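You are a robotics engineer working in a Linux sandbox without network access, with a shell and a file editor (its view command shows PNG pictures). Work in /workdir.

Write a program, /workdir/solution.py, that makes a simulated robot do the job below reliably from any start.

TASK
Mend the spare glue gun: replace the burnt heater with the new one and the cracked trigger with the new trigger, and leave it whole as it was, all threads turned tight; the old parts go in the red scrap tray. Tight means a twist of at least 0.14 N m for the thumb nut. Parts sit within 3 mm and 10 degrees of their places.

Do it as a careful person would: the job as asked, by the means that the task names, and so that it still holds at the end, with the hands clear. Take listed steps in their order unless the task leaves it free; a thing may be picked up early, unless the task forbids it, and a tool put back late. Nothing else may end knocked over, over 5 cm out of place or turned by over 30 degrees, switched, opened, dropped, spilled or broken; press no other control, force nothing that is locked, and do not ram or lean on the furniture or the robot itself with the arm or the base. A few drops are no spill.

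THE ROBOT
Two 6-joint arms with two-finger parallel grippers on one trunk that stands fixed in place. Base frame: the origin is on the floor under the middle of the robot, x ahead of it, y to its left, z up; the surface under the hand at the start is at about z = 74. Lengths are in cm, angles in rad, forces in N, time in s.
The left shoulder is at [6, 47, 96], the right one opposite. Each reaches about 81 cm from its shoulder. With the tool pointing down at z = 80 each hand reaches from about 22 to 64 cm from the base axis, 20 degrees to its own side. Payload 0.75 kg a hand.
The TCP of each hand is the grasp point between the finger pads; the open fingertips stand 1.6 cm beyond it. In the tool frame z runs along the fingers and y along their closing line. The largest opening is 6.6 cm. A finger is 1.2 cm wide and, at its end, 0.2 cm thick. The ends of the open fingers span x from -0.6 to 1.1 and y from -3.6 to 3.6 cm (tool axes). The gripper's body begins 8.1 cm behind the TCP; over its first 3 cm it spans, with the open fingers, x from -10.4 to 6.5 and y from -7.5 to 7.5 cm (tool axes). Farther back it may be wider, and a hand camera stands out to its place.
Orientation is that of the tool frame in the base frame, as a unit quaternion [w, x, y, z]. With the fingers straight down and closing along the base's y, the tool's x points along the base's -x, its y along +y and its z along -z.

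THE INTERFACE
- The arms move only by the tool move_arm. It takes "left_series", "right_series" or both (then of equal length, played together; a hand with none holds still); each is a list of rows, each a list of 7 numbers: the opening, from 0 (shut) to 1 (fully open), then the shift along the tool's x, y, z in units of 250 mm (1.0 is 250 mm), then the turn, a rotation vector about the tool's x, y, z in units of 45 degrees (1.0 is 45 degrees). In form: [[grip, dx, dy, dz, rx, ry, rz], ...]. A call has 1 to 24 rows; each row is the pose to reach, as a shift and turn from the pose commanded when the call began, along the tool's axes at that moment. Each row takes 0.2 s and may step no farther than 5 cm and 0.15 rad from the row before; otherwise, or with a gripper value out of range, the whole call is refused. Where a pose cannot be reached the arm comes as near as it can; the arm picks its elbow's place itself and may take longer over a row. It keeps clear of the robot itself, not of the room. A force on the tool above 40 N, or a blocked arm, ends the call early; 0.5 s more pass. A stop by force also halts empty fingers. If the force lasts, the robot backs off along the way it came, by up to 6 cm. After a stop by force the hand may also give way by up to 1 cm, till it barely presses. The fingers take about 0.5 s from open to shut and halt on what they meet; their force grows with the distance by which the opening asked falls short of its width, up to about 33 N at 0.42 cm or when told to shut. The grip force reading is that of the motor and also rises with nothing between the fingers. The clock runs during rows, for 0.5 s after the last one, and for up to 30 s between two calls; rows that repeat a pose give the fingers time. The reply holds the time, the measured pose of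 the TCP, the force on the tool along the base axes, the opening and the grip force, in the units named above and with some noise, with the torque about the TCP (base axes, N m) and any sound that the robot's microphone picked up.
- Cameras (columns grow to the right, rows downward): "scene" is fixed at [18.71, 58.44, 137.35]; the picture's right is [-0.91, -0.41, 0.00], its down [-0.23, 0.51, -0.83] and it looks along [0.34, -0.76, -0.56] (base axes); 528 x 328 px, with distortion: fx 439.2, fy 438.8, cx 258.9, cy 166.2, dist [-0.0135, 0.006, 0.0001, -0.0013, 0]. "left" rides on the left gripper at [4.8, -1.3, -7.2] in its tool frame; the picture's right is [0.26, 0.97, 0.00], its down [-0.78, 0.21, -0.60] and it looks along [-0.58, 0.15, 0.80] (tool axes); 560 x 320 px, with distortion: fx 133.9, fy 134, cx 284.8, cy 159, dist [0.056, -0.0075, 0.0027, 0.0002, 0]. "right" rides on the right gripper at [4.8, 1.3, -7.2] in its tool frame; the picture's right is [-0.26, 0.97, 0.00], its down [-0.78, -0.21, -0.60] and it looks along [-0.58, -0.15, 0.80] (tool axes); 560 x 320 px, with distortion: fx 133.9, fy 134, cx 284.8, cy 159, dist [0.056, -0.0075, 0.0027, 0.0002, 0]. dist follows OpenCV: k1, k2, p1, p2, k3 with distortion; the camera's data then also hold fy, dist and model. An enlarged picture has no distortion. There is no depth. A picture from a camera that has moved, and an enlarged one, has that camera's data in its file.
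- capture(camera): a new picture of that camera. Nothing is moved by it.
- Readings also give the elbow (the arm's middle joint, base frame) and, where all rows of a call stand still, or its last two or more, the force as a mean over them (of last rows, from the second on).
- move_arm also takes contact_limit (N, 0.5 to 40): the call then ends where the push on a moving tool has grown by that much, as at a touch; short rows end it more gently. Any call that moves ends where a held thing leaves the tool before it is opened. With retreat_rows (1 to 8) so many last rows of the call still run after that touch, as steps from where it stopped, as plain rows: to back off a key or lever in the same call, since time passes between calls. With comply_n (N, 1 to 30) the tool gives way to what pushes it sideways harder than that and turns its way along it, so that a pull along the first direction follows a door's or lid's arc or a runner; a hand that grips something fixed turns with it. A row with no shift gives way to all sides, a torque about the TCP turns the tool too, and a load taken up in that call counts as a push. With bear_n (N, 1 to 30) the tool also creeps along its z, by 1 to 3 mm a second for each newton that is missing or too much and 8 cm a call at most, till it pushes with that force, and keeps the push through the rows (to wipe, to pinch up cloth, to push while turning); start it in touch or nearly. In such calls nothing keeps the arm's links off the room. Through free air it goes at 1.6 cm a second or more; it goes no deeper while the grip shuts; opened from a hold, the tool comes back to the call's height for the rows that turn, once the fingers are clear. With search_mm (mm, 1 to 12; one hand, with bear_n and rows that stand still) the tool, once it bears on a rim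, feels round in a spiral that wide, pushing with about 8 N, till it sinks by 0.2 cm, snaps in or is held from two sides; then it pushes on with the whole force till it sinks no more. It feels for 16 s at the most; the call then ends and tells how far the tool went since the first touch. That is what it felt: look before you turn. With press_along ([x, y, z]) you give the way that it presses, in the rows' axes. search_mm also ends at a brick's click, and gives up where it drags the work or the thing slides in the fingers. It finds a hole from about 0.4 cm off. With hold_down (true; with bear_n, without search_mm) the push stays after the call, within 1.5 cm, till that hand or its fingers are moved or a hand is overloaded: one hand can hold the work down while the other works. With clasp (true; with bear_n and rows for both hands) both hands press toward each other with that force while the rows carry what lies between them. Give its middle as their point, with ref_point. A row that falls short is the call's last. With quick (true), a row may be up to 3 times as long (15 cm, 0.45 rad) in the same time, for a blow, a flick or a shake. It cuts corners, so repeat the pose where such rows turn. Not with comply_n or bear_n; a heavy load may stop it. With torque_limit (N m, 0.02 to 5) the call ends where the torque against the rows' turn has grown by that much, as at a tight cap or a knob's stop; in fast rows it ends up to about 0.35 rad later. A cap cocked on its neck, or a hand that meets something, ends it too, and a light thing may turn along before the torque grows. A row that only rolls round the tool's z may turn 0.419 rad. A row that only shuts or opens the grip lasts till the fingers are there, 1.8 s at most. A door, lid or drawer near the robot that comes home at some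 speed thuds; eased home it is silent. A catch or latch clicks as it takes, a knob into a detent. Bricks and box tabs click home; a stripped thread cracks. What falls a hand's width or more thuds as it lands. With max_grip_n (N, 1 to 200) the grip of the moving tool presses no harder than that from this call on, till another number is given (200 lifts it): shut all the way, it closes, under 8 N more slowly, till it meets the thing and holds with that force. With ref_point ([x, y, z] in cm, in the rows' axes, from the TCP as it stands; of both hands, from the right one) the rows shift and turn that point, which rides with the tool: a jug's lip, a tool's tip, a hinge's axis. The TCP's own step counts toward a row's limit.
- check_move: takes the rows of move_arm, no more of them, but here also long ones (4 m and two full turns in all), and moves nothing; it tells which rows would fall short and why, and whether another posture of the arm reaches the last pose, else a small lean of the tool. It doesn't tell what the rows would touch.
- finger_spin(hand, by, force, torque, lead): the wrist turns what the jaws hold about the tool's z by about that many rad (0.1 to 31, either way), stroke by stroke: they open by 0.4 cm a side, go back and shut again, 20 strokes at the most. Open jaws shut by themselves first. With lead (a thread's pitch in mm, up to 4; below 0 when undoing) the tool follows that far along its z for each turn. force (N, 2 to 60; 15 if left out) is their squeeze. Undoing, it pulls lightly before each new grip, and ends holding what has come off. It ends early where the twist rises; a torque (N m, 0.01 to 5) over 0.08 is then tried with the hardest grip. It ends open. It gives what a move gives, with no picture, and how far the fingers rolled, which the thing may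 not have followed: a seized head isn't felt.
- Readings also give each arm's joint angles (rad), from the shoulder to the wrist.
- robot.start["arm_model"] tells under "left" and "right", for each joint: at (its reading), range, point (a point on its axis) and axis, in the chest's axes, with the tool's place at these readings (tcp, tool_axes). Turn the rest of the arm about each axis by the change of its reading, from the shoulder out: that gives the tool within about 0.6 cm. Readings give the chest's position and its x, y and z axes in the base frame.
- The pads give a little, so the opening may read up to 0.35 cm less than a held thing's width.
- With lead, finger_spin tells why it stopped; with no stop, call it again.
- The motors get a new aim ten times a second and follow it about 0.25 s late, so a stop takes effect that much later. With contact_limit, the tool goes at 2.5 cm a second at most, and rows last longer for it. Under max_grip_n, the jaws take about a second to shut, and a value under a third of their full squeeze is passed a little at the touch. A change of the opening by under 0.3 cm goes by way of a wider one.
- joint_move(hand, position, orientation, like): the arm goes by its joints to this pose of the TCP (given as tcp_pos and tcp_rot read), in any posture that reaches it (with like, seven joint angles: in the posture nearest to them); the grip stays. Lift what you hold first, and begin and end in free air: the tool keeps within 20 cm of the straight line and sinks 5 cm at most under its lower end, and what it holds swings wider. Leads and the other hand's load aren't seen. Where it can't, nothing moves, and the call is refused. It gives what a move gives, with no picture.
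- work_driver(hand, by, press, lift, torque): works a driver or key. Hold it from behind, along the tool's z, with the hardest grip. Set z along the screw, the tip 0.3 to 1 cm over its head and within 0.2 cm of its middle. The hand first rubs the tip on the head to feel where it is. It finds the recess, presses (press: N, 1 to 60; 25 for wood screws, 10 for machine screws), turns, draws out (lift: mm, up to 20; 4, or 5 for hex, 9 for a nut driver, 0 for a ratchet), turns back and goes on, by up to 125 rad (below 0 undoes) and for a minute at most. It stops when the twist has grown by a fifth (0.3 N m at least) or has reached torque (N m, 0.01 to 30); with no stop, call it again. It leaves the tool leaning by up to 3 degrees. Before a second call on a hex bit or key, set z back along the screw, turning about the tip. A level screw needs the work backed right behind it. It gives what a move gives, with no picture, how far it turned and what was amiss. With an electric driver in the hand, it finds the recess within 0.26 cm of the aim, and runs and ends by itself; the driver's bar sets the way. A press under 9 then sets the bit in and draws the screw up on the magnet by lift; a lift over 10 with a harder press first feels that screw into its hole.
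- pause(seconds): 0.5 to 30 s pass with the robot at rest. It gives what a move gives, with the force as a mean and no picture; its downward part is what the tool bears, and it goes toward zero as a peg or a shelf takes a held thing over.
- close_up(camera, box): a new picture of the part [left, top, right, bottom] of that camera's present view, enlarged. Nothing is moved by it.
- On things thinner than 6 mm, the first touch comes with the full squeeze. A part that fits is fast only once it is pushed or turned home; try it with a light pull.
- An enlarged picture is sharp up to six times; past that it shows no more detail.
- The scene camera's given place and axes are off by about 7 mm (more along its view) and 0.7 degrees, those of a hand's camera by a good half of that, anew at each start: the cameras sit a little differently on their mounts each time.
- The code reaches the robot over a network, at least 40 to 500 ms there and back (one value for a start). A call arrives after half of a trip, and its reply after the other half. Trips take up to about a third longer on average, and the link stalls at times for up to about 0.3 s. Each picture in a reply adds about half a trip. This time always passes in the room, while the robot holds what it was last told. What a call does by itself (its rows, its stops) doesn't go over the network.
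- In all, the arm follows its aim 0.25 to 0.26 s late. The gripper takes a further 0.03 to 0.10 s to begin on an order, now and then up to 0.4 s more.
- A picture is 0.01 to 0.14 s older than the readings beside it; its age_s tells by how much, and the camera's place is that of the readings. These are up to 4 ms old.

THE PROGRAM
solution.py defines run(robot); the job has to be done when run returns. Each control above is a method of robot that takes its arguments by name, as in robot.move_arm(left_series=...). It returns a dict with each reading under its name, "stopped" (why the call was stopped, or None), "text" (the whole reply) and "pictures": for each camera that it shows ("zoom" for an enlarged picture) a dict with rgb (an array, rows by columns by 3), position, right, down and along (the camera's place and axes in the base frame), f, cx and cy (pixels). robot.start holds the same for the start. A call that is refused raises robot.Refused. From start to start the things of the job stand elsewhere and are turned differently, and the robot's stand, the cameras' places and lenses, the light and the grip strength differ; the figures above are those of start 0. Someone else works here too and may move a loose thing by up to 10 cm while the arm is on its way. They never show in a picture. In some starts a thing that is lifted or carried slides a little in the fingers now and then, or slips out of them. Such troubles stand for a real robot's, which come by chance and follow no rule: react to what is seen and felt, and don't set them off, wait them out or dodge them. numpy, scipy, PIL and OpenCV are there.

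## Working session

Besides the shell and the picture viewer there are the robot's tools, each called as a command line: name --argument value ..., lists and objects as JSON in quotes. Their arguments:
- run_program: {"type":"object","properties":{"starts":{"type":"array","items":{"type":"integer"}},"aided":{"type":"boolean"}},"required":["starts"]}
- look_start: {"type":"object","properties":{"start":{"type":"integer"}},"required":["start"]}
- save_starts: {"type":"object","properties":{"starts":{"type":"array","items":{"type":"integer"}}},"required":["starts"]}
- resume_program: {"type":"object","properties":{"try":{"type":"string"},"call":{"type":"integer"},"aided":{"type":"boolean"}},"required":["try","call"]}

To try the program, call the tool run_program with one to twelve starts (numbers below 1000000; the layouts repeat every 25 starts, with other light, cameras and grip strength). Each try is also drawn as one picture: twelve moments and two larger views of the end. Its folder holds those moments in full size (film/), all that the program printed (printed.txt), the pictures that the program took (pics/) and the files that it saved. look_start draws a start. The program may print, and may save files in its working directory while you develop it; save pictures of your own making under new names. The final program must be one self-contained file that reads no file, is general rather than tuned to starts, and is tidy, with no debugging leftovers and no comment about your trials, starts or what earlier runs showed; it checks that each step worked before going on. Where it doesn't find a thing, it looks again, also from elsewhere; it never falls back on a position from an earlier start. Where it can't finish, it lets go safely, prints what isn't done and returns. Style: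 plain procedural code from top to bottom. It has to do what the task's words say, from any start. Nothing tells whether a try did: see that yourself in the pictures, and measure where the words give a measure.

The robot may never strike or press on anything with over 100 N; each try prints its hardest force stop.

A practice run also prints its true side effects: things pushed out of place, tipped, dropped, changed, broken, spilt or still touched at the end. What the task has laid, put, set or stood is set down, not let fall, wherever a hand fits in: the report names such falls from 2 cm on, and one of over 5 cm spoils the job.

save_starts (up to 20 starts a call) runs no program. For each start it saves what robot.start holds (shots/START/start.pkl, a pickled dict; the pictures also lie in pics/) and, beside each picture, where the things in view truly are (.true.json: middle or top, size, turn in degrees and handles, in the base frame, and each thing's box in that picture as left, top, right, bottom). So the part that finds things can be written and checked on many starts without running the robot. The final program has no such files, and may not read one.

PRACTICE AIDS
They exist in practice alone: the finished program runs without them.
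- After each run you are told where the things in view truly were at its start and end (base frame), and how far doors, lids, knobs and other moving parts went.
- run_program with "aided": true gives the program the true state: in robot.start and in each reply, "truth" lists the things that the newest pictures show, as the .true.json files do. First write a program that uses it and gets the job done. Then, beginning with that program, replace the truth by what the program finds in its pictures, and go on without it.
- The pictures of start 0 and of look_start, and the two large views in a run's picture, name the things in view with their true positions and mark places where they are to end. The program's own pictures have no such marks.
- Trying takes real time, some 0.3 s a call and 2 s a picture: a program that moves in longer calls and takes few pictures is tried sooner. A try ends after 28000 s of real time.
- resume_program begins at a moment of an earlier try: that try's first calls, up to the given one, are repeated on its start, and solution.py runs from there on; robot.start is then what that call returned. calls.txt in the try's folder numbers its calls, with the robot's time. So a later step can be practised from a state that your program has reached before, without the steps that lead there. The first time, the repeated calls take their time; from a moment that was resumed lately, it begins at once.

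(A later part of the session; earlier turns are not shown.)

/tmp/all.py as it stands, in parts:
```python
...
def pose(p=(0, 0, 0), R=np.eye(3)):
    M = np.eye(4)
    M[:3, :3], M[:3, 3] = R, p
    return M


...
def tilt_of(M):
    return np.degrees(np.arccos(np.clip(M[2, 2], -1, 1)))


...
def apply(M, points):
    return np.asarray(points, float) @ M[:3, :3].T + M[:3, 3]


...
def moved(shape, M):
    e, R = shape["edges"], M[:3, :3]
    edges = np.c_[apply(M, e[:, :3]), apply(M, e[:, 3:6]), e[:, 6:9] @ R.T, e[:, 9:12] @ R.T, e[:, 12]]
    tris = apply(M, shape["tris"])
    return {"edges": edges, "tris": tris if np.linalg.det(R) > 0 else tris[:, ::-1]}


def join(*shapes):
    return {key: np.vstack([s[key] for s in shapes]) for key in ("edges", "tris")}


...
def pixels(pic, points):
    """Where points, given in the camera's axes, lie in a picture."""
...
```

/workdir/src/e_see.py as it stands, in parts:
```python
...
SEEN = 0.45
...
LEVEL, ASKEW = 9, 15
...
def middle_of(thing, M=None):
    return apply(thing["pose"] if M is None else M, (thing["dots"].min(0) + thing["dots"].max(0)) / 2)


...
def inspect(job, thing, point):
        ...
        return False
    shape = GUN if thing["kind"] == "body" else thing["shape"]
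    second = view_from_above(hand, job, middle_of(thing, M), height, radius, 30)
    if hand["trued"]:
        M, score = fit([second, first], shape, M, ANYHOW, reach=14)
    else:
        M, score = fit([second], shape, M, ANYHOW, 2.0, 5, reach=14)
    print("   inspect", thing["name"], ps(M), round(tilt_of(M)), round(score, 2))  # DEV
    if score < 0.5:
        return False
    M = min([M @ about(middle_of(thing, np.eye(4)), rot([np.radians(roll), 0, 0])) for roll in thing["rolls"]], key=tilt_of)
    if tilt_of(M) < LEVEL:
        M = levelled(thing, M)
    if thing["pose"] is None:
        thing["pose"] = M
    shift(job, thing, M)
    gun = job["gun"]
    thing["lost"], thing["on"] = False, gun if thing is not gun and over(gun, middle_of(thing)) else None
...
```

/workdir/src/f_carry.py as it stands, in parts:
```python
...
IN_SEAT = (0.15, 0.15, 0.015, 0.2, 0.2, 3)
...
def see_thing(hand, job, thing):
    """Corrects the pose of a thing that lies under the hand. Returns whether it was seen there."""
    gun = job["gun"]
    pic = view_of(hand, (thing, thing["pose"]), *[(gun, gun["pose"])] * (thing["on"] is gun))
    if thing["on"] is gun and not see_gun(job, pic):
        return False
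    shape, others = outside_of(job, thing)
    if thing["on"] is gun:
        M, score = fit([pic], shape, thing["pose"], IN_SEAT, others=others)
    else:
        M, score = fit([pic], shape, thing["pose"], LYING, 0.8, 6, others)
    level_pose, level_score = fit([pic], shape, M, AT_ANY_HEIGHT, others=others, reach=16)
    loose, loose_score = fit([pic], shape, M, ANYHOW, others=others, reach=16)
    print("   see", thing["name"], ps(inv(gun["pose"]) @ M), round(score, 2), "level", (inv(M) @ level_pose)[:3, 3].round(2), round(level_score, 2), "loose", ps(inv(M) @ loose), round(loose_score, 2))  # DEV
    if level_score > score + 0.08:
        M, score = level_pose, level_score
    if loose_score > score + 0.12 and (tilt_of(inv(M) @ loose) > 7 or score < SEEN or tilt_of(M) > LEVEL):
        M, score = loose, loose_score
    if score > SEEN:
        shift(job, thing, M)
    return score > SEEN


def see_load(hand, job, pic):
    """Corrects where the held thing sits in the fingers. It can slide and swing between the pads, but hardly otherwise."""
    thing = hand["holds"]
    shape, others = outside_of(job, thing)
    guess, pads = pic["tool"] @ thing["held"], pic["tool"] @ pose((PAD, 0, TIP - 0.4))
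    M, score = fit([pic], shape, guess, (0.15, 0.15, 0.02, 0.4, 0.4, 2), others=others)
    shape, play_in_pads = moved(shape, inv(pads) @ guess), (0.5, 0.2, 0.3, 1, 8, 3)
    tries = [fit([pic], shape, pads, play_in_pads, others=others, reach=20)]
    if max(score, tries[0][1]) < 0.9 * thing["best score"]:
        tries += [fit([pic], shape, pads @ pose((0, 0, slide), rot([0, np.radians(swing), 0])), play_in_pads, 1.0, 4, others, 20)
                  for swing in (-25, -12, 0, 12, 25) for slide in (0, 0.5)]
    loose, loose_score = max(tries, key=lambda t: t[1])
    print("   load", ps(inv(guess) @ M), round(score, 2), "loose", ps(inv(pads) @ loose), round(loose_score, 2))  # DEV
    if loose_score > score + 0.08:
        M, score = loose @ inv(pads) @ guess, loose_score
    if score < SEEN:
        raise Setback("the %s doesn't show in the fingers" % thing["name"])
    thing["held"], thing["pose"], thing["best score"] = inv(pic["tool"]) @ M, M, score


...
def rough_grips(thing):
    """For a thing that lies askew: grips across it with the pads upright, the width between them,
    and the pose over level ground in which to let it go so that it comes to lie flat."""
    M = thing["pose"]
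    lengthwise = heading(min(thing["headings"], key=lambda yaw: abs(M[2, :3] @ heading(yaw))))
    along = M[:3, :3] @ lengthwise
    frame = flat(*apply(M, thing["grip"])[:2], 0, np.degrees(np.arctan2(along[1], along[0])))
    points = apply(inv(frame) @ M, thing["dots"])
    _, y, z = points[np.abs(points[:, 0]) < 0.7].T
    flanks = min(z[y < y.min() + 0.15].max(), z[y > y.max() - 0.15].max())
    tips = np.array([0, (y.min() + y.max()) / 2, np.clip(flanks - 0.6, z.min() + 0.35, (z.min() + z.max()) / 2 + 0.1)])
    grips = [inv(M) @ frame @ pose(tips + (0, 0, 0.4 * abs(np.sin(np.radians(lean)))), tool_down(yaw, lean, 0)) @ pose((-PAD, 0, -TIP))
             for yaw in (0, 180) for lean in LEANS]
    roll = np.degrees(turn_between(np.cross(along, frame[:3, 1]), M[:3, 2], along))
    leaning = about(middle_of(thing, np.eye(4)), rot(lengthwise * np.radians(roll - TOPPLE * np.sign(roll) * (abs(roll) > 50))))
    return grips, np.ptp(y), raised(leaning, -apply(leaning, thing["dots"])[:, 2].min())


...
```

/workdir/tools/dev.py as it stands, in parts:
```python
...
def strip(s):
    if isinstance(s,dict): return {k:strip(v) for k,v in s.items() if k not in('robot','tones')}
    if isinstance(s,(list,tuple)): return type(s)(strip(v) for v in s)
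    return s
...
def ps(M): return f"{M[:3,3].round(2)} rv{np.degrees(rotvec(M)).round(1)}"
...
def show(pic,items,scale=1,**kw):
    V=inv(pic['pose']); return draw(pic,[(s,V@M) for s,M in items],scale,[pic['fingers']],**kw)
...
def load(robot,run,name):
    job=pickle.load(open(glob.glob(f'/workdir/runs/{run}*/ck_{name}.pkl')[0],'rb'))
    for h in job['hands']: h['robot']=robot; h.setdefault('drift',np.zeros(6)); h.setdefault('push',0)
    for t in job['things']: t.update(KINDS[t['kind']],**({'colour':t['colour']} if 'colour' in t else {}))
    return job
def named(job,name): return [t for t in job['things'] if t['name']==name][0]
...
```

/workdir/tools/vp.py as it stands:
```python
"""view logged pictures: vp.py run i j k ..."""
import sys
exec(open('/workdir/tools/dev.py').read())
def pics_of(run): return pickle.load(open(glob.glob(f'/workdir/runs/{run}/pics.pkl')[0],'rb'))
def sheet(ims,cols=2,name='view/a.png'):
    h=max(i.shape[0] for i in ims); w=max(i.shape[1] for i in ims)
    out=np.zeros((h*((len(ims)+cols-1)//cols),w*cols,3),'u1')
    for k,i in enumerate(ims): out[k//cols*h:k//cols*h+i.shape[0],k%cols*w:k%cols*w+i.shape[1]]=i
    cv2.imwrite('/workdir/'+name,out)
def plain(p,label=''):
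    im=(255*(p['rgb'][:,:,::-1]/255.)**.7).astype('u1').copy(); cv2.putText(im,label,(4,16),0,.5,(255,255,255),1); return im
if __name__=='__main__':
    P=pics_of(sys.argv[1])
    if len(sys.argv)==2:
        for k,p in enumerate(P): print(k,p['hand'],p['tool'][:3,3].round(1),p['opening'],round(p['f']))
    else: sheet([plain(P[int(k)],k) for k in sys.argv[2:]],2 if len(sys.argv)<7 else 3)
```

View /workdir/view/a.png

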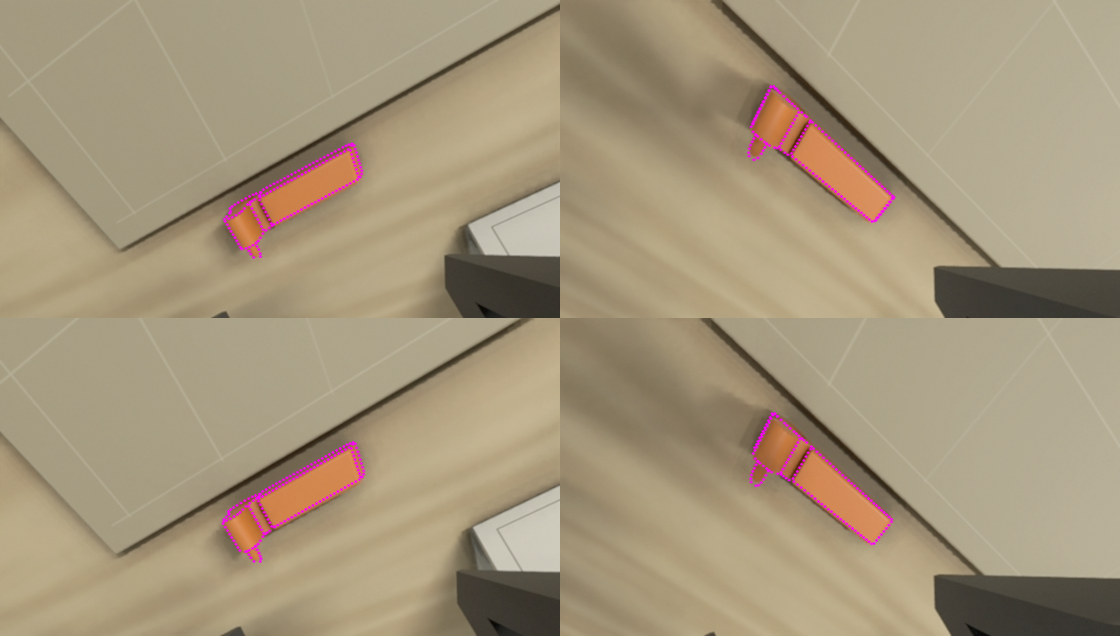

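```bash
cd /workdir && cat > tools/t_edge.py <<'E'
import sys; sys.argv=['x']; __name__='m'
exec(open('/workdir/tools/vp.py').read())
job=pickle.load(open(glob.glob('/workdir/runs/029_start8/ck_13.pkl')[0],'rb')); job.pop('steps')
P=pics_of('029_start8'); t=named(job,'new trigger'); ims=[]
M0=pose((57.9,-30.6,75.54),rot(np.radians([123.1,-2.5,127.9])))
M,s=fit([P[19],P[18]],t['shape'],M0,ANYHOW,reach=14); print('joint',ps(M),s,apply(M,t['dots'])[:,2].min())
for z in (74.5,74.8,75.1,75.4,75.7,76):
    out=[]
    for k in (18,19):
        c=P[k]['pose'][:3,3]; m=middle_of(t,M); m2=c+(m-c)*(c[2]-(m[2]+z-M[2,3]))/(c[2]-m[2])
        G=pose(m2-m)@M
        F,s=fit([P[k]],t['shape'],G,(0.02,0.5,0.5,10,10,10),reach=9); out.append((ps(F),round(s,2)))
        if z==74.8:
            uv=pixels(P[k],apply(inv(P[k]['pose']),m)); ims.append(show(P[k],[(t['shape'],F)],3,crop=(uv[0]-100,uv[1]-75,uv[0]+100,uv[1]+75),spacing=3))
            ims.append(show(P[k],[],3,crop=(uv[0]-100,uv[1]-75,uv[0]+100,uv[1]+75)))
    print(z,out)
sheet(ims)
E
python3 tools/t_edge.py
```

```text
joint [ 57.99 -30.67  75.08] rv[-124.4    6.7 -127.2] 0.5301735842442039 74.20224987562953
74.5 [('[ 58.07 -30.71  74.5 ] rv[-121.4   11.3 -124.9]', 0.58), ('[ 58.12 -30.62  74.5 ] rv[-118.1    9.4 -128.9]', 0.52)]
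74.8 [('[ 58.03 -30.68  74.8 ] rv[-123.4    8.1 -127.3]', 0.62), ('[ 58.09 -30.65  74.8 ] rv[-119.1    7.6 -129.9]', 0.54)]
75.1 [('[ 57.98 -30.65  75.1 ] rv[-125.     5.6 -128.9]', 0.63), ('[ 58.07 -30.68  75.11] rv[-120.9    5.9 -129.7]', 0.54)]
75.4 [('[ 57.93 -30.62  75.4 ] rv[123.9  -3.5 128.4]', 0.66), ('[ 58.05 -30.71  75.41] rv[-121.7    4.2 -130.6]', 0.58)]
75.7 [('[ 57.87 -30.58  75.7 ] rv[122.3  -1.5 127.3]', 0.64), ('[ 58.   -30.72  75.71] rv[-122.2    3.  -132.1]', 0.62)]
76 [('[ 57.81 -30.54  76.  ] rv[120.9   0.3 126.3]', 0.66), ('[ 57.94 -30.74  76.01] rv[120.7  -2.  132.1]', 0.66)]
```

View /workdir/view/a.png

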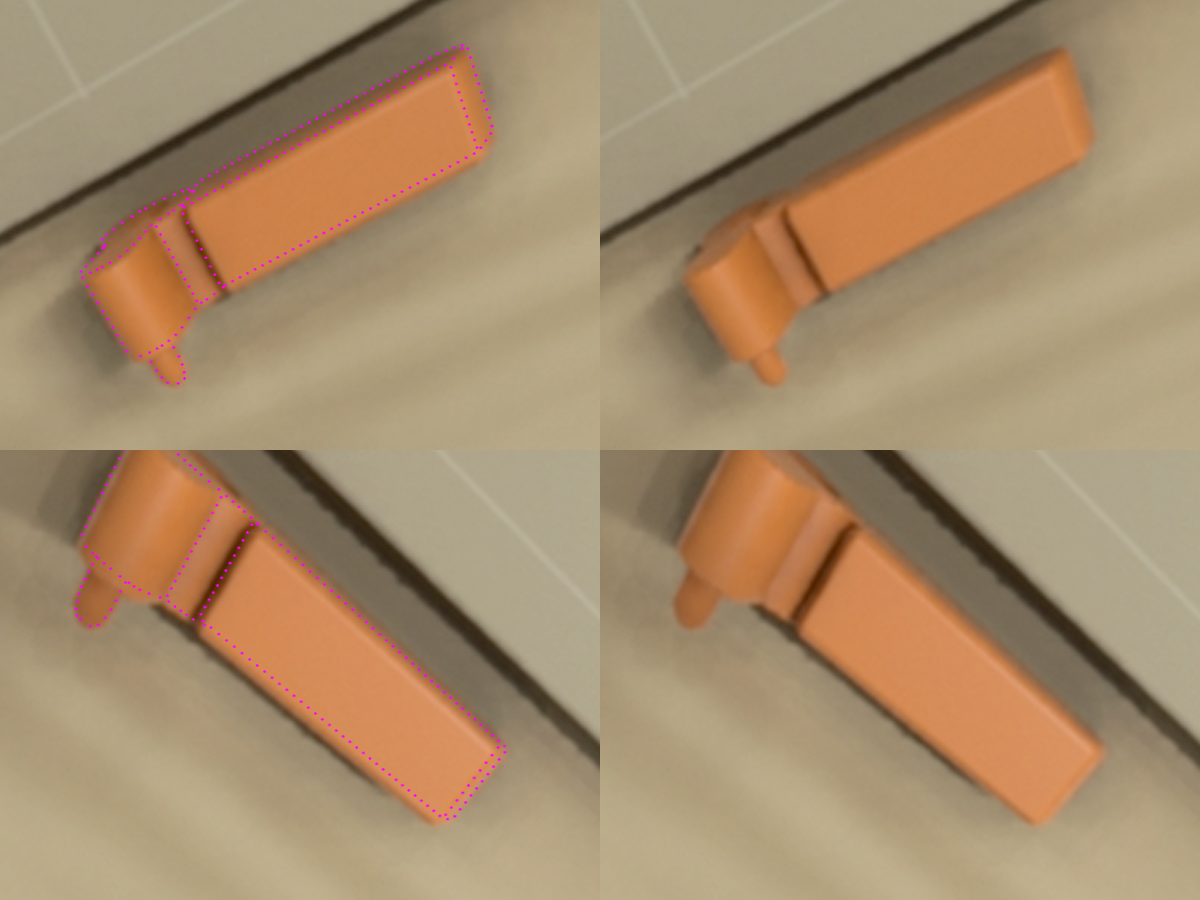

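```bash
cd /workdir && python3 - <<'E'
def sub(f,a,b,n=1):
    s=open(f).read(); assert s.count(a)==n,(f,a,s.count(a)); open(f,'w').write(s.replace(a,b))
f='src/f_carry.py'
sub(f,'''    if thing["on"] is gun:
        M, score = fit([pic], shape, thing["pose"], IN_SEAT, others=others)
''','''    if tilt_of(thing["pose"]) > LEVEL:
        frame = pose(middle_of(thing))
        M, score = fit([pic], moved(shape, inv(frame) @ thing["pose"]), frame, (0.5, 0.5, 0.03, 3, 3, 5), 0.8, 6, others)
        thing["pose"] = M @ inv(frame) @ thing["pose"]
        print("   see askew", ps(thing["pose"]), round(score, 2))  # DEV
        return score > 0.8 * SEEN
    if thing["on"] is gun:
        M, score = fit([pic], shape, thing["pose"], IN_SEAT, others=others)
''')
sub(f,''' or score < SEEN or tilt_of(M) > LEVEL):''',''' or score < SEEN):''')
sub(f,'return grips, np.ptp(y), raised','return grips, np.ptp(y) + 0.1, raised')
sub('src/e_see.py','''    if score < 0.5:
        return False''','''    if score < SEEN:
        return False''')
E
```

```text
(no output)
```

run_program --starts '[8,33,58]'

```text
start 8: the program ran to its end; ended at 92 s after 63 calls; force stops 0; side effects: none; picture: runs/030_start8/film.png
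truly, at the start (base frame, cm): new heater middle [37.1, -14.4, 76.2], turned 45.0 degrees; new trigger middle [58.3, -28.0, 75.5], turned -91.0 degrees; glue gun cover middle [43.2, -0.7, 77.3], turned -90.0 degrees; thumb nut middle [49.4, -1.5, 78.7], turned -90.0 degrees; thumb nut middle [38.8, -6.2, 78.7], turned -90.0 degrees; burnt heater middle [48.2, 4.4, 76.5], turned -90.0 degrees; cracked trigger middle [43.2, -1.6, 76.4], turned -90.0 degrees; red scrap tray top [33.5, -28.5, 75.6], turned 90.0 degrees; beige project board middle [40.5, 0.0, 75.0], turned -90.0 degrees; red scrap tray middle [33.5, -28.5, 76.4], turned -90.0 degrees; glue gun body middle [43.2, -0.8, 77.1], turned -90.0 degrees; glue gun leaflet middle [72.4, 0.6, 87.3], turned -89.0 degrees
truly, at the end (base frame, cm): new heater middle [37.1, -14.4, 76.2], turned 45.0 degrees; new trigger middle [50.1, -30.8, 76.2], turned -95.0 degrees; glue gun cover middle [43.3, -0.7, 77.3], turned -90.0 degrees; thumb nut middle [49.4, -1.5, 78.7], turned -90.0 degrees; thumb nut middle [38.8, -6.2, 78.7], turned -90.0 degrees; burnt heater middle [48.2, 4.4, 76.5], turned -90.0 degrees; cracked trigger middle [43.2, -1.6, 76.4], turned -90.0 degrees; red scrap tray top [33.5, -28.5, 75.6], turned 90.0 degrees; red scrap tray middle [33.5, -28.5, 76.4], turned -90.0 degrees; glue gun body middle [43.3, -0.7, 77.1], turned -90.0 degrees; beige project board middle [40.5, 0.0, 75.0], turned -90.0 degrees; glue gun leaflet middle [72.4, 0.6, 87.3], turned -89.0 degrees; blue club t-shirt middle [92.0, -41.2, 77.7]
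   inspect glue gun [42.38 -1.71 74.71] rv[ -2.   1. -90.] 2 0.82
   trued [44.25 -1.27 75.2 ] rv[ -0.   -0.  -91.3] 0.031 6
   inspect scrap tray [ 34.15 -28.67  75.18] rv[ 1.  -0.2 88.5] 1 0.79
## checkpoint 14 at call 26, t=37.5
   next: find new heater 
   inspect new heater [ 38.73 -13.99  75.17] rv[-0.3  0.2 43.8] 0 0.82
## checkpoint 13 at call 36, t=49.6
   next: find new trigger 
   inspect new trigger [ 58.02 -30.67  75.48] rv[-123.6    4.7 -129.9] 87 0.55
## checkpoint 12 at call 40, t=59.9
   next: take off upper nut 
  lay flat new trigger right 1.3847439585803456 [ 58.71 -28.72  77.11] rv[-129.5 -125.     0. ] [ 51.07 -31.64  77.52] rv[ -11.  -163.9  -68.6]
   see askew [ 58.19 -30.38  75.24] rv[-118.    10.9 -129.7] 0.5
   gripped new trigger 1.34 [-0.05 -0.    0.09] [-0.05 -0.04  0.01] [0.31 0.91 1.11 0.09 1.06 1.88]
   lower [-0.07 -0.05 -0.02] ([0.14, -0.05, 1.41], 1.0) ([0.12, -0.05, 1.08], 0.9) ([-0.04, -0.02, 0.58], 2.1) ([-0.04, 0.01, 0.51], 8.4)
   inspect new trigger [ 53.15 -31.05  75.36] rv[ -0.7  -0.2 -97.1] 1 0.75
after [ 53.16 -31.04  75.38] rv[  0.    0.  -97.1] 8.537736462515939e-07

start 33: the program ran to its end; ended at 115 s after 65 calls; force stops 0; side effects: none; picture: runs/030_start33/film.png
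truly, at the start (base frame, cm): new heater middle [37.1, -14.4, 76.2], turned 45.0 degrees; new trigger middle [58.3, -27.9, 75.5], turned -91.0 degrees; glue gun cover middle [43.3, -0.7, 77.3], turned -90.0 degrees; thumb nut middle [49.4, -1.5, 78.7], turned -90.0 degrees; thumb nut middle [38.8, -6.2, 78.7], turned -90.0 degrees; burnt heater middle [48.2, 4.4, 76.5], turned -90.0 degrees; cracked trigger middle [43.2, -1.6, 76.4], turned -90.0 degrees; red scrap tray top [33.5, -28.5, 75.6], turned 90.0 degrees; beige project board middle [40.5, 0.0, 75.0], turned -90.0 degrees; red scrap tray middle [33.5, -28.5, 76.4], turned -90.0 degrees; glue gun body middle [43.3, -0.7, 77.1], turned -90.0 degrees; glue gun leaflet middle [72.4, 0.7, 87.3], turned -89.0 degrees
truly, at the end (base frame, cm): new heater middle [37.1, -14.4, 76.2], turned 45.0 degrees; new trigger middle [50.3, -30.4, 76.2], turned -93.0 degrees; glue gun cover middle [43.3, -0.7, 77.3], turned -90.0 degrees; thumb nut middle [49.4, -1.5, 78.7], turned -90.0 degrees; thumb nut middle [38.8, -6.2, 78.7], turned -90.0 degrees; burnt heater middle [48.2, 4.4, 76.5], turned -90.0 degrees; cracked trigger middle [43.2, -1.6, 76.4], turned -90.0 degrees; red scrap tray top [33.5, -28.5, 75.6], turned 90.0 degrees; red scrap tray middle [33.5, -28.5, 76.4], turned -90.0 degrees; glue gun body middle [43.3, -0.7, 77.1], turned -90.0 degrees; beige project board middle [40.5, 0.0, 75.0], turned -90.0 degrees; glue gun leaflet middle [72.4, 0.7, 87.3], turned -89.0 degrees; blue club t-shirt middle [92.0, -41.1, 77.7]
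   inspect glue gun [42.3  -1.76 75.18] rv[ -2.4   0.8 -89.8] 2 0.82
   trued [44.27 -1.23 75.2 ] rv[ -0.   -0.  -91.1] 0.032 6
   inspect scrap tray [ 34.23 -28.66  75.24] rv[ 0.5 -0.5 88.7] 1 0.77
## checkpoint 14 at call 26, t=45.3
   next: find new heater 
   inspect new heater [ 38.81 -13.97  75.17] rv[-0.5  0.2 43.9] 1 0.82
## checkpoint 13 at call 36, t=60.8
   next: find new trigger 
   inspect new trigger [ 58.05 -30.71  75.35] rv[-120.9    4.8 -133.1] 85 0.53
## checkpoint 12 at call 40, t=72.4
   next: take off upper nut 
  lay flat new trigger right 1.433041466569465 [ 58.76 -28.77  77.  ] rv[-130.4 -124.1    0. ] [ 51.21 -31.54  77.51] rv[ -10.5 -163.7  -68.5]
   see askew [ 58.26 -30.47  75.22] rv[-120.5    9.5 -127.7] 0.49
   gripped new trigger 1.33 [-0.03 -0.02  0.12] [-0.08 -0.02  0.08] [0.3  0.98 0.97 0.1  1.21 1.86]
   lower [-0.16 -0.15 -0.05] ([0.02, 0.05, 1.4], 2.1) ([0.0, -0.0, 1.05], 1.5) ([0.03, 0.03, 0.66], 1.7) ([0.15, 0.03, 0.45], 7.2)
   inspect new trigger [ 53.4  -30.53  75.32] rv[ -0.5   0.6 -93.9] 1 0.76
after [ 53.41 -30.53  75.35] rv[  0.   -0.  -93.9] 0.0

start 58: the program ran to its end; ended at 112 s after 60 calls; force stops 0; side effects: none; picture: runs/030_start58/film.png
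truly, at the start (base frame, cm): new heater middle [37.1, -14.4, 76.2], turned 45.0 degrees; new trigger middle [58.3, -28.0, 75.5], turned -91.0 degrees; glue gun cover middle [43.2, -0.7, 77.3], turned -90.0 degrees; thumb nut middle [49.4, -1.5, 78.7], turned -90.0 degrees; thumb nut middle [38.8, -6.2, 78.7], turned -90.0 degrees; cracked trigger middle [43.2, -1.6, 76.4], turned -90.0 degrees; red scrap tray top [33.5, -28.5, 75.6], turned 90.0 degrees; red scrap tray middle [33.5, -28.5, 76.4], turned -90.0 degrees; beige project board middle [40.5, 0.0, 75.0], turned -90.0 degrees; glue gun body middle [43.2, -0.8, 77.1], turned -90.0 degrees
truly, at the end (base frame, cm): new heater middle [37.1, -14.4, 76.2], turned 45.0 degrees; new trigger middle [50.1, -30.5, 76.2], turned -84.0 degrees; glue gun cover middle [43.3, -0.7, 77.3], turned -90.0 degrees; thumb nut middle [49.4, -1.5, 78.7], turned -90.0 degrees; thumb nut middle [38.8, -6.2, 78.7], turned -90.0 degrees; cracked trigger middle [43.2, -1.6, 76.4], turned -90.0 degrees; red scrap tray top [33.5, -28.5, 75.6], turned 90.0 degrees; red scrap tray middle [33.5, -28.5, 76.4], turned -90.0 degrees; glue gun body middle [43.3, -0.7, 77.1], turned -90.0 degrees; beige project board middle [40.5, 0.0, 75.0], turned -90.0 degrees; glue gun leaflet middle [72.4, 0.6, 87.3], turned -89.0 degrees; blue club t-shirt middle [92.0, -41.2, 77.7]
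   inspect glue gun [43.6  -0.75 74.34] rv[ -2.4   1.1 -90.2] 2 0.86
   trued [44.25 -1.28 75.18] rv[ -0.  -0. -91.] 0.045 6
   inspect scrap tray [ 34.08 -28.72  75.09] rv[ 0.9 -0.2 88.9] 1 0.79
## checkpoint 14 at call 26, t=47.4
   next: find new heater 
   inspect new heater [ 38.7  -14.04  75.18] rv[-0.1  0.2 44.1] 0 0.83
## checkpoint 13 at call 30, t=55.2
   next: find new trigger 
   inspect new trigger [ 58.03 -30.66  74.92] rv[-124.3    7.9 -126.6] 89 0.54
## checkpoint 12 at call 36, t=68.9
   next: take off upper nut 
  lay flat new trigger right 1.3487401022114633 [ 58.71 -28.71  76.64] rv[-129.5 -125.     0. ] [ 51.17 -31.64  77.52] rv[ 12.2 165.4  68.9]
   see askew [ 58.11 -30.8   75.06] rv[127.   -5.2 127.5] 0.56
   gripped new trigger 1.34 [-0.08  0.    0.11] [-0.11  0.17  0.23] [ 0.35  1.    0.93 -0.04  1.25  1.98]
   lower [-0.01 -0.04  0.02] ([0.03, -0.06, 1.38], 1.8) ([-0.04, -0.03, 0.97], 2.6) ([-0.09, 0.02, 0.64], 3.3) ([0.06, 0.07, 0.53], 5.7)
   inspect new trigger [ 53.07 -30.31  75.29] rv[ -0.    1.  -85.3] 1 0.85
after [ 53.08 -30.32  75.31] rv[ -0.   -0.  -85.3] 1.7075472925031877e-06
```

```bash
cd /workdir && nproc && for r in 028_start1 028_start5 030_start8; do python3 - <<E
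import collections
T=collections.defaultdict(lambda:[0,0,0])
L=[l.split() for l in open('runs/$r/times.txt')]
for l in L:
    t=T[l[1]]; t[0]+=1; t[1]+=float(l[3]); t[2]+=float(l[5])
print('$r',{k:[round(x) for x in v] for k,v in T.items()},'span',float(L[-1][7])-float(L[0][7]), L[0][7])
E
done; grep checkpoint runs/028_start1/printed.txt; for r in 028_start9 028_start11; do head -1 runs/$r/times.txt; tail -1 runs/$r/times.txt; done
```

```text
2
028_start1 {'move_arm': [208, 637, 894], 'close_up': [145, 0, 181], 'joint_move': [284, 293, 406]} span -8458.0 9964
028_start5 {'move_arm': [146, 515, 810], 'close_up': [102, 0, 121], 'joint_move': [296, 291, 445]} span -8571.0 9965
030_start8 {'move_arm': [28, 82, 62], 'close_up': [23, 0, 28], 'joint_move': [12, 10, 12]} span 123.0 2989
## checkpoint 14 at call 26, t=42.8
## checkpoint 13 at call 30, t=49.4
## checkpoint 12 at call 34, t=56.1
## checkpoint 11 at call 133, t=306.4
## checkpoint 10 at call 189, t=405.6
## checkpoint 09 at call 220, t=437.6
## checkpoint 08 at call 244, t=466.8
## checkpoint 07 at call 271, t=499.8
## checkpoint 06 at call 297, t=529.4
## checkpoint 05 at call 363, t=597.4
## checkpoint 04 at call 409, t=653.7
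## checkpoint 03 at call 438, t=680.1
## checkpoint 02 at call 487, t=726.7
1 move_arm sim 2.3 real 2.0 at 9964 open 6.6
278 move_arm sim 2.4 real 2.5 at 653 open 4.58
1 move_arm sim 3.1 real 2.9 at 9965 open 6.58
302 move_arm sim 4.2 real 5.0 at 680 open 4.63
```

```bash
cd /workdir && cat > solution.py <<'E'
exec(open('/workdir/tools/dev.py').read())
run=full
E
cat > tools/build.py <<'E'
"""build.py [out]: the self-contained program"""
import glob,re,sys
parts=[]
for f in sorted(glob.glob('/workdir/src/*.py')):
    parts.append(''.join(l for l in open(f) if not l.rstrip().endswith('# DEV')).strip('\n'))
text=open('/workdir/tools/header.txt').read()+'\n\n\n'.join(parts)+'\n'
open(sys.argv[1] if len(sys.argv)>1 else '/workdir/solution.py','w').write(text)
compile(text,'solution','exec'); print(len(text.split('\n')),'lines')
E
cat > tools/header.txt <<'E'
"""Mends the glue gun: nuts, cover and link off, old heater and trigger into the scrap tray, new ones in, and all back together.

The things are found by fitting their shapes to the hand cameras' pictures; every step is checked by a picture or by the readings."""
E
python3 tools/build.py /tmp/sol.py
```

```text
1794 lines
```

run_program --starts '[102,105,109,111]'

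```text
start 102: the program ran to its end; ended at 1010 s after 603 calls; force stops 0; side effects: gun body tipped; gun body was pushed out of place; gun body was dropped, not set down; picture: runs/031_start102/film.png
truly, at the start (base frame, cm): new heater middle [52.5, -28.1, 76.2], turned 6.0 degrees; new trigger middle [49.5, -35.3, 76.2], turned -58.0 degrees; glue gun cover middle [43.2, -0.7, 77.3], turned -90.0 degrees; thumb nut middle [49.4, -1.5, 78.7], turned -90.0 degrees; thumb nut middle [38.8, -6.2, 78.7], turned -90.0 degrees; burnt heater middle [48.2, 4.4, 76.5], turned -90.0 degrees; cracked trigger middle [43.2, -1.6, 76.4], turned -90.0 degrees; red scrap tray top [36.0, -18.8, 75.6], turned 157.0 degrees; red scrap tray middle [36.0, -18.8, 76.4], turned -23.0 degrees; beige project board middle [40.5, 0.0, 75.0], turned -90.0 degrees; glue gun body middle [43.2, -0.8, 77.1], turned -90.0 degrees; glue gun leaflet middle [71.2, -6.6, 87.3], turned -89.0 degrees
truly, at the end (base frame, cm): new heater middle [38.3, -33.0, 76.2], turned -101.0 degrees; new trigger middle [49.5, -35.3, 76.2], turned -57.0 degrees; stick feeder middle [29.2, -62.6, 74.9], turned 94.0 degrees; trigger link middle [48.9, -19.7, 75.6], turned 31.0 degrees; glue gun cover middle [30.7, 8.3, 76.0], turned -60.0 degrees; thumb nut middle [48.4, -13.7, 75.8], turned 27.0 degrees; thumb nut middle [44.5, -12.1, 75.8], turned 87.0 degrees; burnt heater middle [39.5, -19.2, 76.6], turned 67.0 degrees; cracked trigger middle [32.2, -16.4, 76.6], turned -173.0 degrees; red scrap tray top [35.8, -18.6, 75.6], turned 157.0 degrees; glue gun body middle [36.5, -41.0, 78.0], turned -146.0 degrees; red scrap tray middle [35.8, -18.6, 76.4], turned -23.0 degrees
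 0.82
## checkpoint 07 at call 321, t=585.6
   next: scrap cracked trigger 
  plan cracked trigger right [42.71 -1.23 77.92] rv[178.4 -14.2  12.5] [ 32.87 -19.06  75.62] rv[  -0.1    0.1 -174. ] True 585.6
   gun [43.22 -1.35 75.29] rv[ -0.    0.  -90.8] 0.83
   see cracked trigger [0.46 2.22 0.35] rv[ 0.1 -0.  -0.6] 0.62 level [0.   0.   0.05] 0.63 loose [-0.    0.04  0.01] rv[ 2.9  0.1 -0.2] 0.7
   gripped cracked trigger 1.43 [-0.02 -0.05 -0.02] [ 0.   -0.14 -0.19] [ 0.94  1.02  0.88 -0.14  1.19 -1.98]
   load [-0.06  0.1  -0.02] rv[0.2 0.1 2.3] 0.66 loose [0.09 0.   0.18] rv[ 0.3  2.7 -2.1] 0.74
   lower [0.04 0.07 0.07] ([-0.09, -0.12, 0.12], 1.2) ([-0.07, -0.1, 0.08], 10.4)
   see cracked trigger [ 17.9  -10.29   0.26] rv[  0.1   0.3 -83.1] 0.72 level [0.01 0.01 0.03] 0.74 loose [-0.01  0.01  0.04] rv[0.5 0.7 0. ] 0.74
## checkpoint 06 at call 346, t=616.5
   next: put in new heater 
  plan new heater right [ 54.13 -28.44  77.81] rv[   7.1 -158.9    1.3] [48.24  2.59 75.58] rv[ -0.    0.  -90.8] True 616.5
   see new heater [27.03 10.51 -0.04] rv[ 0.3  0.4 96.2] 0.83 level [-0.01  0.02  0.1 ] 0.91 loose [-0.    0.03  0.1 ] rv[ 0.9 -0.2  0.1] 0.93
   gripped new heater 1.92 [-0.01  0.03 -0.  ] [-0.06 -0.03 -0.34] [0.33 1.11 0.73 0.09 1.67 0.23]
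   load [0.02 0.01 0.01] rv[-0.  -0.1  0.4] 0.72 loose [ 0.01  0.01 -0.05] rv[ 0.3 -0.4 -0.3] 0.74
   gun [43.25 -1.17 75.3 ] rv[  0.    0.  -91.4] 0.79
   load [-0.   -0.    0.01] rv[ 0.  -0.2 -0. ] 0.74 loose [ 0.04 -0.   -0.05] rv[-0.1 -0.7 -0. ] 0.76
   gun [43.44 -1.23 75.33] rv[  0.    0.  -90.1] 0.79
   lower [-0.04  0.03  0.23] ([0.02, 0.01, 1.02], 0.8) ([0.1, 0.06, 0.73], 0.3) ([0.01, 0.04, 0.23], 0.9) ([-0.01, 0.08, 0.0], 2.3) ([0.05, 0.14, -0.07], 7.5)
   gun [43.44 -1.23 75.33] rv[ -0.   -0.  -90.1] 0.36
Again: the new heater doesn't lie where it was put
Again: the left camera doesn't show the gun well
   inspect new heater [ 41.26 -15.82  75.11] rv[-16.3 -31.7 148.1] 26 0.27
Again: the left camera doesn't show the gun well
Again: the left camera doesn't show the gun well
   [482] move_arm clock: 824.2 | heard: thud, thud  
Again: the left camera doesn't show the gun well
Again: the left camera doesn't show the gun well
Again: the left camera doesn't show the gun well
Again: the left camera doesn't show the gun well
Stopped: the new heater didn't get to its place.
Not done: put in the new heater, put in the new trigger, put back the link, put back the cover, do up the upper nut, do up the lower nut

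start 105: the program ran to its end; ended at 779 s after 482 calls; force stops 0; side effects: none; picture: runs/031_start105/film.png
truly, at the start (base frame, cm): new heater middle [60.0, -25.2, 76.2], turned 92.0 degrees; new trigger middle [48.9, -19.0, 76.2], turned -29.0 degrees; glue gun cover middle [48.2, -5.7, 77.3], turned -90.0 degrees; thumb nut middle [54.4, -6.5, 78.7], turned -90.0 degrees; thumb nut middle [43.8, -11.2, 78.7], turned -90.0 degrees; burnt heater middle [53.2, -0.6, 76.5], turned -90.0 degrees; cracked trigger middle [48.2, -6.6, 76.4], turned -90.0 degrees; red scrap tray top [36.4, -24.0, 75.6], turned 86.0 degrees; beige project board middle [45.5, -5.0, 75.0], turned -90.0 degrees; red scrap tray middle [36.4, -24.0, 76.4], turned -94.0 degrees; glue gun body middle [48.2, -5.8, 77.1], turned -90.0 degrees; glue gun leaflet middle [76.6, -0.2, 87.3], turned -83.0 degrees
truly, at the end (base frame, cm): new heater middle [53.2, -0.5, 76.5], turned -90.0 degrees; new trigger middle [48.2, -6.7, 76.4], turned -87.0 degrees; glue gun cover middle [48.2, -5.7, 77.3], turned -90.0 degrees; thumb nut middle [53.5, -7.4, 79.0], turned 167.0 degrees; thumb nut middle [55.4, -19.2, 75.8], turned 139.0 degrees; burnt heater middle [37.3, -20.4, 76.6], turned -4.0 degrees; cracked trigger middle [37.0, -28.0, 76.6], turned -63.0 degrees; red scrap tray top [36.4, -24.0, 75.6], turned 86.0 degrees; red scrap tray middle [36.4, -24.0, 76.4], turned -94.0 degrees
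. -0.] 0.86 loose [ 0.    0.   -0.01] rv[ 0.3 -0.1 -0. ] 0.86
   gripped cover 4.26 [-0.04 -0.08 -0.06] [-0.01  0.01 -0.08] [ 0.96  0.97  0.97 -0.01  1.2  -2.89]
   load [-0.17  0.06 -0.04] rv[-0.4  0.1 -0.8] 0.77 loose [ 0.03 -0.19  0.09] rv[0.1 0.  0.9] 0.79
   gun [49.3  -5.99 75.4 ] rv[  0.   -0.  -90.3] 0.69
   load [-0.    0.   -0.02] rv[0.1 0.  0. ] 0.79 loose [-0.01 -0.01  0.05] rv[-0.1  0.4  0. ] 0.8
   lower [ 0.07 -0.03 -0.09] ([0.08, 0.04, 2.43], 0.0) ([0.05, 0.05, 2.14], -0.2) ([0.06, 0.08, 1.76], 1.5) ([0.08, 0.11, 1.37], 0.6) ([0.07, 0.09, 0.99], 0.4) ([0.06, 0.09, 0.59], 0.8) ([0.06, 0.08, 0.21], 0.5) ([0.08, 0.11, 0.05], 6.0)
   gun [49.4  -6.26 75.6 ] rv[  0.   -0.  -90.2] 0.46
   see askew [49.4  -6.25 76.81] rv[  0.4  -0.5 -90.2] 0.49
## checkpoint 02 at call 457, t=731.2
   next: do up upper nut 
  plan upper nut right [ 52.49 -23.05  77.03] rv[ -44.9 -159.3   -5.9] [55.47 -6.99 78.68] rv[-0.  -0.  59.8] True 731.2
   see upper nut [17.97  2.4  -0.59] rv[  -0.1    0.  -127.5] 0.62 level [ 0.04 -0.02  0.31] 0.62 loose [-0.14  0.09  0.06] rv[ 3.8  6.8 -0.1] 0.64
   gripped upper nut 1.92 [-0.02 -0.09 -0.03] [-0.03 -0.02 -0.06] [0.39 0.93 1.09 0.24 1.26 0.96]
   load [-0.05  0.02  0.01] rv[ 0. -0. -0.] 0.66 loose [ 0.03  0.01 -0.19] rv[-0.2 -0.2 -0.5] 0.74
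   gun [49.42 -6.25 75.74] rv[  0.    0.  -90.2] 0.4
Again: the gun doesn't show under the upper nut
  plan upper nut right [55.15 -7.44 81.8 ] rv[-148.8  -85.2  -19.3] [55.42 -6.93 78.52] rv[ 0.  -0.  59.8] True 750.5
   load [ 0. -0.  0.] rv[-0.   0.  -0.1] 0.74 loose [ 0.01  0.01 -0.02] rv[-0.1 -0.2 -0.1] 0.74
   gun [49.45 -6.24 75.99] rv[ -0.    0.  -90.2] 0.25
Again: the gun doesn't show under the upper nut
  plan upper nut right [55.09 -7.4  81.7 ] rv[-148.9  -84.5  -19.6] [55.31 -6.84 78.23] rv[ 0.  -0.  -0.2] True 752.1
   load [0.01 0.01 0.01] rv[0.  0.  0.2] 0.66 loose [ 0.07  0.   -0.11] rv[ 0.2 -1.9  0.7] 0.73
   gun [49.78 -6.11 76.38] rv[ -0.    0.  -91.3] 0.49
Again: the upper nut has shifted in the fingers
Stopped: the hands can't take the upper nut to its place.
   [476] move_arm clock: 767.9 | stopped in row 1 (right hand): the force on the tool changed by as much as was asked; the commanded pose now lies on the row's line, as far along as the tool got STOP: stopped in row 1 (right hand): the force on the tool changed by as much as was asked; the commanded pose now lies on the row's line, as far along as the tool got
Not done: do up the upper nut, do up the lower nut

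start 109: the program ran to its end; ended at 812 s after 616 calls; force stops 0; side effects: none; picture: runs/031_start109/film.png
truly, at the start (base frame, cm): new heater middle [52.5, 3.2, 76.2], turned 115.0 degrees; new trigger middle [45.4, -4.2, 76.2], turned -157.0 degrees; glue gun cover middle [38.2, 8.8, 77.3], turned -45.0 degrees; thumb nut middle [43.1, 12.7, 78.7], turned -45.0 degrees; thumb nut middle [38.9, 1.8, 78.7], turned -45.0 degrees; burnt heater middle [38.0, 16.0, 76.5], turned -45.0 degrees; cracked trigger middle [38.8, 8.2, 76.4], turned -45.0 degrees; red scrap tray top [61.6, -9.8, 75.6], turned 104.0 degrees; beige project board middle [35.7, 7.4, 75.0], turned -45.0 degrees; glue gun body middle [38.2, 8.8, 77.1], turned -45.0 degrees; glue gun leaflet middle [64.6, 21.1, 87.3], turned -43.0 degrees; red scrap tray middle [61.6, -9.8, 76.4], turned -76.0 degrees
truly, at the end (base frame, cm): new heater middle [37.9, 16.1, 76.5], turned -45.0 degrees; new trigger middle [38.7, 8.3, 76.4], turned -43.0 degrees; glue gun cover middle [38.1, 9.0, 77.3], turned -44.0 degrees; thumb nut middle [42.9, 12.8, 78.7], turned 124.0 degrees; thumb nut middle [46.8, 16.2, 75.8], turned -106.0 degrees; burnt heater middle [61.8, -13.0, 76.6], turned -165.0 degrees; cracked trigger middle [58.9, -8.2, 76.6], turned -17.0 degrees; red scrap tray top [61.3, -9.7, 75.6], turned 105.0 degrees; green club t-shirt middle [43.0, 72.8, 77.5]; glue gun leaflet middle [64.6, 21.1, 87.3], turned -43.0 degrees; glue gun body middle [38.1, 9.0, 77.1], turned -44.0 degrees; beige project board middle [35.7, 7.4, 75.0], turned -45.0 degrees
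45.5] 0.81
   nut [0.757 6.147 2.912] 0.68
   stroke [0.1  0.04] [0.13 0.13] 1.96 0.1 720.7
   left 198
   gun [39.33  8.51 75.1 ] rv[ -0.1  -0.  -44.6] 0.7
   nut [0.799 6.142 3.022] 0.66
   stroke [0.04 0.  ] [ 0.05 -0.02] 1.88 4.6 730.7
   step 41 -0.01 1.88 [0.06 0.08] -4.0
   step 28 0.01 1.87 [0.13 0.16] -4.2
   step 15 0.01 1.87 [0.13 0.18] -3.5
   step 2 -0.01 1.87 [0.09 0.04] 0.0
   step -11 -0.01 1.87 [0.06 0.05] -1.0
   step -24 0.03 1.87 [0.04 0.07] 0.5
   step -37 0.01 1.82 [0.04 0.06] 0.2
   step -50 0.06 1.82 [0.03 0.04] -1.9
   step -60 0.0 1.82 [0.04 0.06] -0.4
   twist 0.03 739.4
   gun [39.33  8.51 74.95] rv[ -0.1   0.  -43.8] 0.66
   nut [0.833 6.138 3.019] 0.63
   stroke [0.04 0.12] [0.01 0.02] 1.79 5.1 747.8
   step 41 0.04 1.79 [0.04 0.04] -4.7
   step 28 0.0 1.79 [0.06 0.06] -3.6
   step 15 -0.02 1.79 [0.11 0.1 ] -2.8
   step 2 0.03 1.79 [0.14 0.1 ] -2.9
   step -11 -0.01 1.79 [0.17 0.09] -0.3
   step -24 0.03 1.79 [0.18 0.07] -0.4
   step -37 0.02 1.79 [0.21 0.09] -0.7
   step -50 0.04 1.79 [0.25 0.09] -1.0
   step -60 0.03 1.79 [0.24 0.08] -1.1
   twist 0.04 756.4
   gun [39.4   8.33 74.72] rv[ -0.1  -0.  -41.1] 0.55
   nut [0.766 6.151 3.168] 0.22
   stroke [0.03 0.01] [ 0.28 -0.06] 1.89 4.6 766.0
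   step 41 0.02 1.89 [0.27 0.02] -4.7
   step 28 0.01 1.88 [0.27 0.07] -6.4
   step 15 -0.01 1.88 [0.26 0.1 ] -3.1
   step 2 0.04 1.88 [0.26 0.12] -2.4
   step -11 -0.02 1.88 [0.27 0.11] -2.2
   step -24 0.02 1.88 [0.27 0.11] -0.6
   step -37 0.02 1.88 [0.3  0.09] 0.5
   step -50 0.05 1.88 [0.3  0.08] 0.4
   step -60 0.11 1.88 [0.27 0.07] -0.7
   twist 0.05 774.6
   gun [39.41  8.33 74.65] rv[ -0.   -0.  -41.1] 0.37
   nut [0.761 6.144 3.109] 0.29
   stroke [0.19 0.18] [0.26 0.21] 1.88 1.1 781.4
   step 41 0.0 1.85 [0.26 0.04] -5.0
   step 28 0.16 1.78 [0.26 0.15] -4.4
   step 22 0.15 1.78 [0.25 0.06] -1.1
   step 16 0.18 1.78 [0.25 0.08] -3.5
   step 10 0.25 1.78 [0.25 0.11] -1.5
   step 4 0.33 1.78 [0.26 0.09] -1.7
   twist 0.25 786.9
   gun [39.86  7.56 74.43] rv[  0.    0.  -37.6] 0.18
Again: the gun doesn't show under the upper nut
   gun [39.9   7.55 74.07] rv[  0.   -0.  -37.6] 0.1
Again: the gun doesn't show under the upper nut
   gun [40.    7.48 73.16] rv[  0.   -0.  -37.6] 0.15
Again: the gun doesn't show under the upper nut
   gun [40.37  6.78 70.23] rv[ -0.   -0.  -37.6] 0.07
Again: the gun doesn't show under the upper nut
Stopped: the gun doesn't show under the upper nut.
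Not done: do up the upper nut, do up the lower nut

start 111: the program ran to its end; ended at 401 s after 278 calls; force stops 1, the hardest at 40 N; side effects: none; picture: runs/031_start111/film.png
truly, at the start (base frame, cm): new heater middle [43.4, -11.5, 76.2], turned 80.0 degrees; new trigger middle [48.1, -36.4, 75.0], turned 6.0 degrees; glue gun cover middle [33.2, -5.7, 77.3], turned -90.0 degrees; thumb nut middle [39.4, -6.5, 78.7], turned -90.0 degrees; thumb nut middle [28.8, -11.2, 78.7], turned -90.0 degrees; burnt heater middle [38.2, -0.6, 76.5], turned -90.0 degrees; cracked trigger middle [33.2, -6.6, 76.4], turned -90.0 degrees; red scrap tray top [33.2, -29.4, 75.6], turned -14.0 degrees; red scrap tray middle [33.2, -29.4, 76.4], turned 166.0 degrees; beige project board middle [30.5, -5.0, 75.0], turned -90.0 degrees; glue gun body middle [33.2, -5.8, 77.1], turned -90.0 degrees; glue gun leaflet middle [59.8, 4.8, 87.3], turned -91.0 degrees
truly, at the end (base frame, cm): new heater middle [43.4, -11.5, 76.2], turned 80.0 degrees; new trigger middle [48.1, -36.4, 75.0], turned 6.0 degrees; stick feeder middle [38.3, -9.8, 76.5], turned -89.0 degrees; trigger link middle [28.6, -16.3, 75.6], turned 2.0 degrees; glue gun cover middle [31.1, 11.5, 76.0], turned -60.0 degrees; thumb nut middle [34.4, -16.8, 75.8], turned 149.0 degrees; thumb nut middle [38.4, -19.1, 75.8], turned -82.0 degrees; burnt heater middle [34.3, -28.7, 76.6], turned -15.0 degrees; cracked trigger middle [33.2, -6.6, 76.4], turned -88.0 degrees; red scrap tray top [33.2, -29.4, 75.6], turned -14.0 degrees; red scrap tray middle [33.2, -29.4, 76.4], turned 166.0 degrees; glue gun body middle [33.3, -5.7, 77.1], turned -89.0 degrees
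burnt heater was to go
  plan burnt heater right [ 30.34 -29.83  78.06] rv[177.7 -22.9  11.7] [ 34.56 -28.24  74.58] rv[ -0.3   0.2 -14.2] True 370.6
   [253] move_arm clock: 372.1 | stops so far: 1, the hardest at 40 N  
   [254] move_arm clock: 377.6 | stops so far: 1, the hardest at 40 N  
   [255] move_arm clock: 378.8 | stops so far: 1, the hardest at 40 N  
   load [ 0.05 -0.06  0.01] rv[ 0.3  0.1 -1. ] 0.57 loose [ 0.03  0.03 -0.42] rv[ 0.3 -4.   0.1] 0.78
Again: the tray isn't where it was
   [258] joint_move clock: 380.3 | stops so far: 1, the hardest at 40 N  
   [259] joint_move clock: 381.1 | stops so far: 1, the hardest at 40 N  
   [260] move_arm clock: 382.8 | stops so far: 1, the hardest at 40 N  
   [262] move_arm clock: 385.2 | stops so far: 1, the hardest at 40 N  
   inspect scrap tray [ 32.02 -27.19  75.15] rv[  1.2   0.2 -13.7] 1 0.78
  plan burnt heater right [ 33.47 -26.12  90.67] rv[-98.8 149.4  -0.3] [ 33.97 -26.97  75.55] rv[ -0.   -0.  -13.7] True 385.2
   [264] move_arm clock: 387.8 | stops so far: 1, the hardest at 40 N  
   load [-0.04  0.03 -0.01] rv[-0.2 -0.1  0.3] 0.67 loose [ 0.01 -0.    0.19] rv[ 0.2  1.  -0. ] 0.76
   [267] joint_move clock: 389.3 | stops so far: 1, the hardest at 40 N  
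   [268] joint_move clock: 390.2 | stops so far: 1, the hardest at 40 N  
   [269] joint_move clock: 391.1 | stops so far: 1, the hardest at 40 N  
   [270] joint_move clock: 391.9 | stops so far: 1, the hardest at 40 N  
   lower [ 0.02 -0.04 -0.01] ([0.06, -0.04, 0.22], 0.8) ([0.16, 0.1, 0.05], 5.2)
   [271] move_arm clock: 392.9 | stops so far: 1, the hardest at 40 N  
   [272] joint_move clock: 393.8 | stops so far: 1, the hardest at 40 N  
   [273] joint_move clock: 394.7 | stops so far: 1, the hardest at 40 N  
   see burnt heater [23.49  2.4   0.42] rv[-0.1  0.1 73.5] 0.74 level [-0.01  0.    0.02] 0.75 loose [ 0.01 -0.03  0.28] rv[-2.8 -5.3  0.3] 0.85
## checkpoint 07 at call 274, t=394.7
   next: scrap cracked trigger 
Stopped: the hands can't take the cracked trigger to its place.
   [275] move_arm clock: 396.3 | stops so far: 1, the hardest at 40 N  
   [276] joint_move clock: 397.2 | stops so far: 1, the hardest at 40 N  
   [277] move_arm clock: 398.4 | stops so far: 1, the hardest at 40 N  
   [278] move_arm clock: 400.4 | stops so far: 1, the hardest at 40 N  
Not done: scrap the cracked trigger, put in the new heater, put in the new trigger, put back the link, put back the cover, do up the upper nut, do up the lower nut
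```

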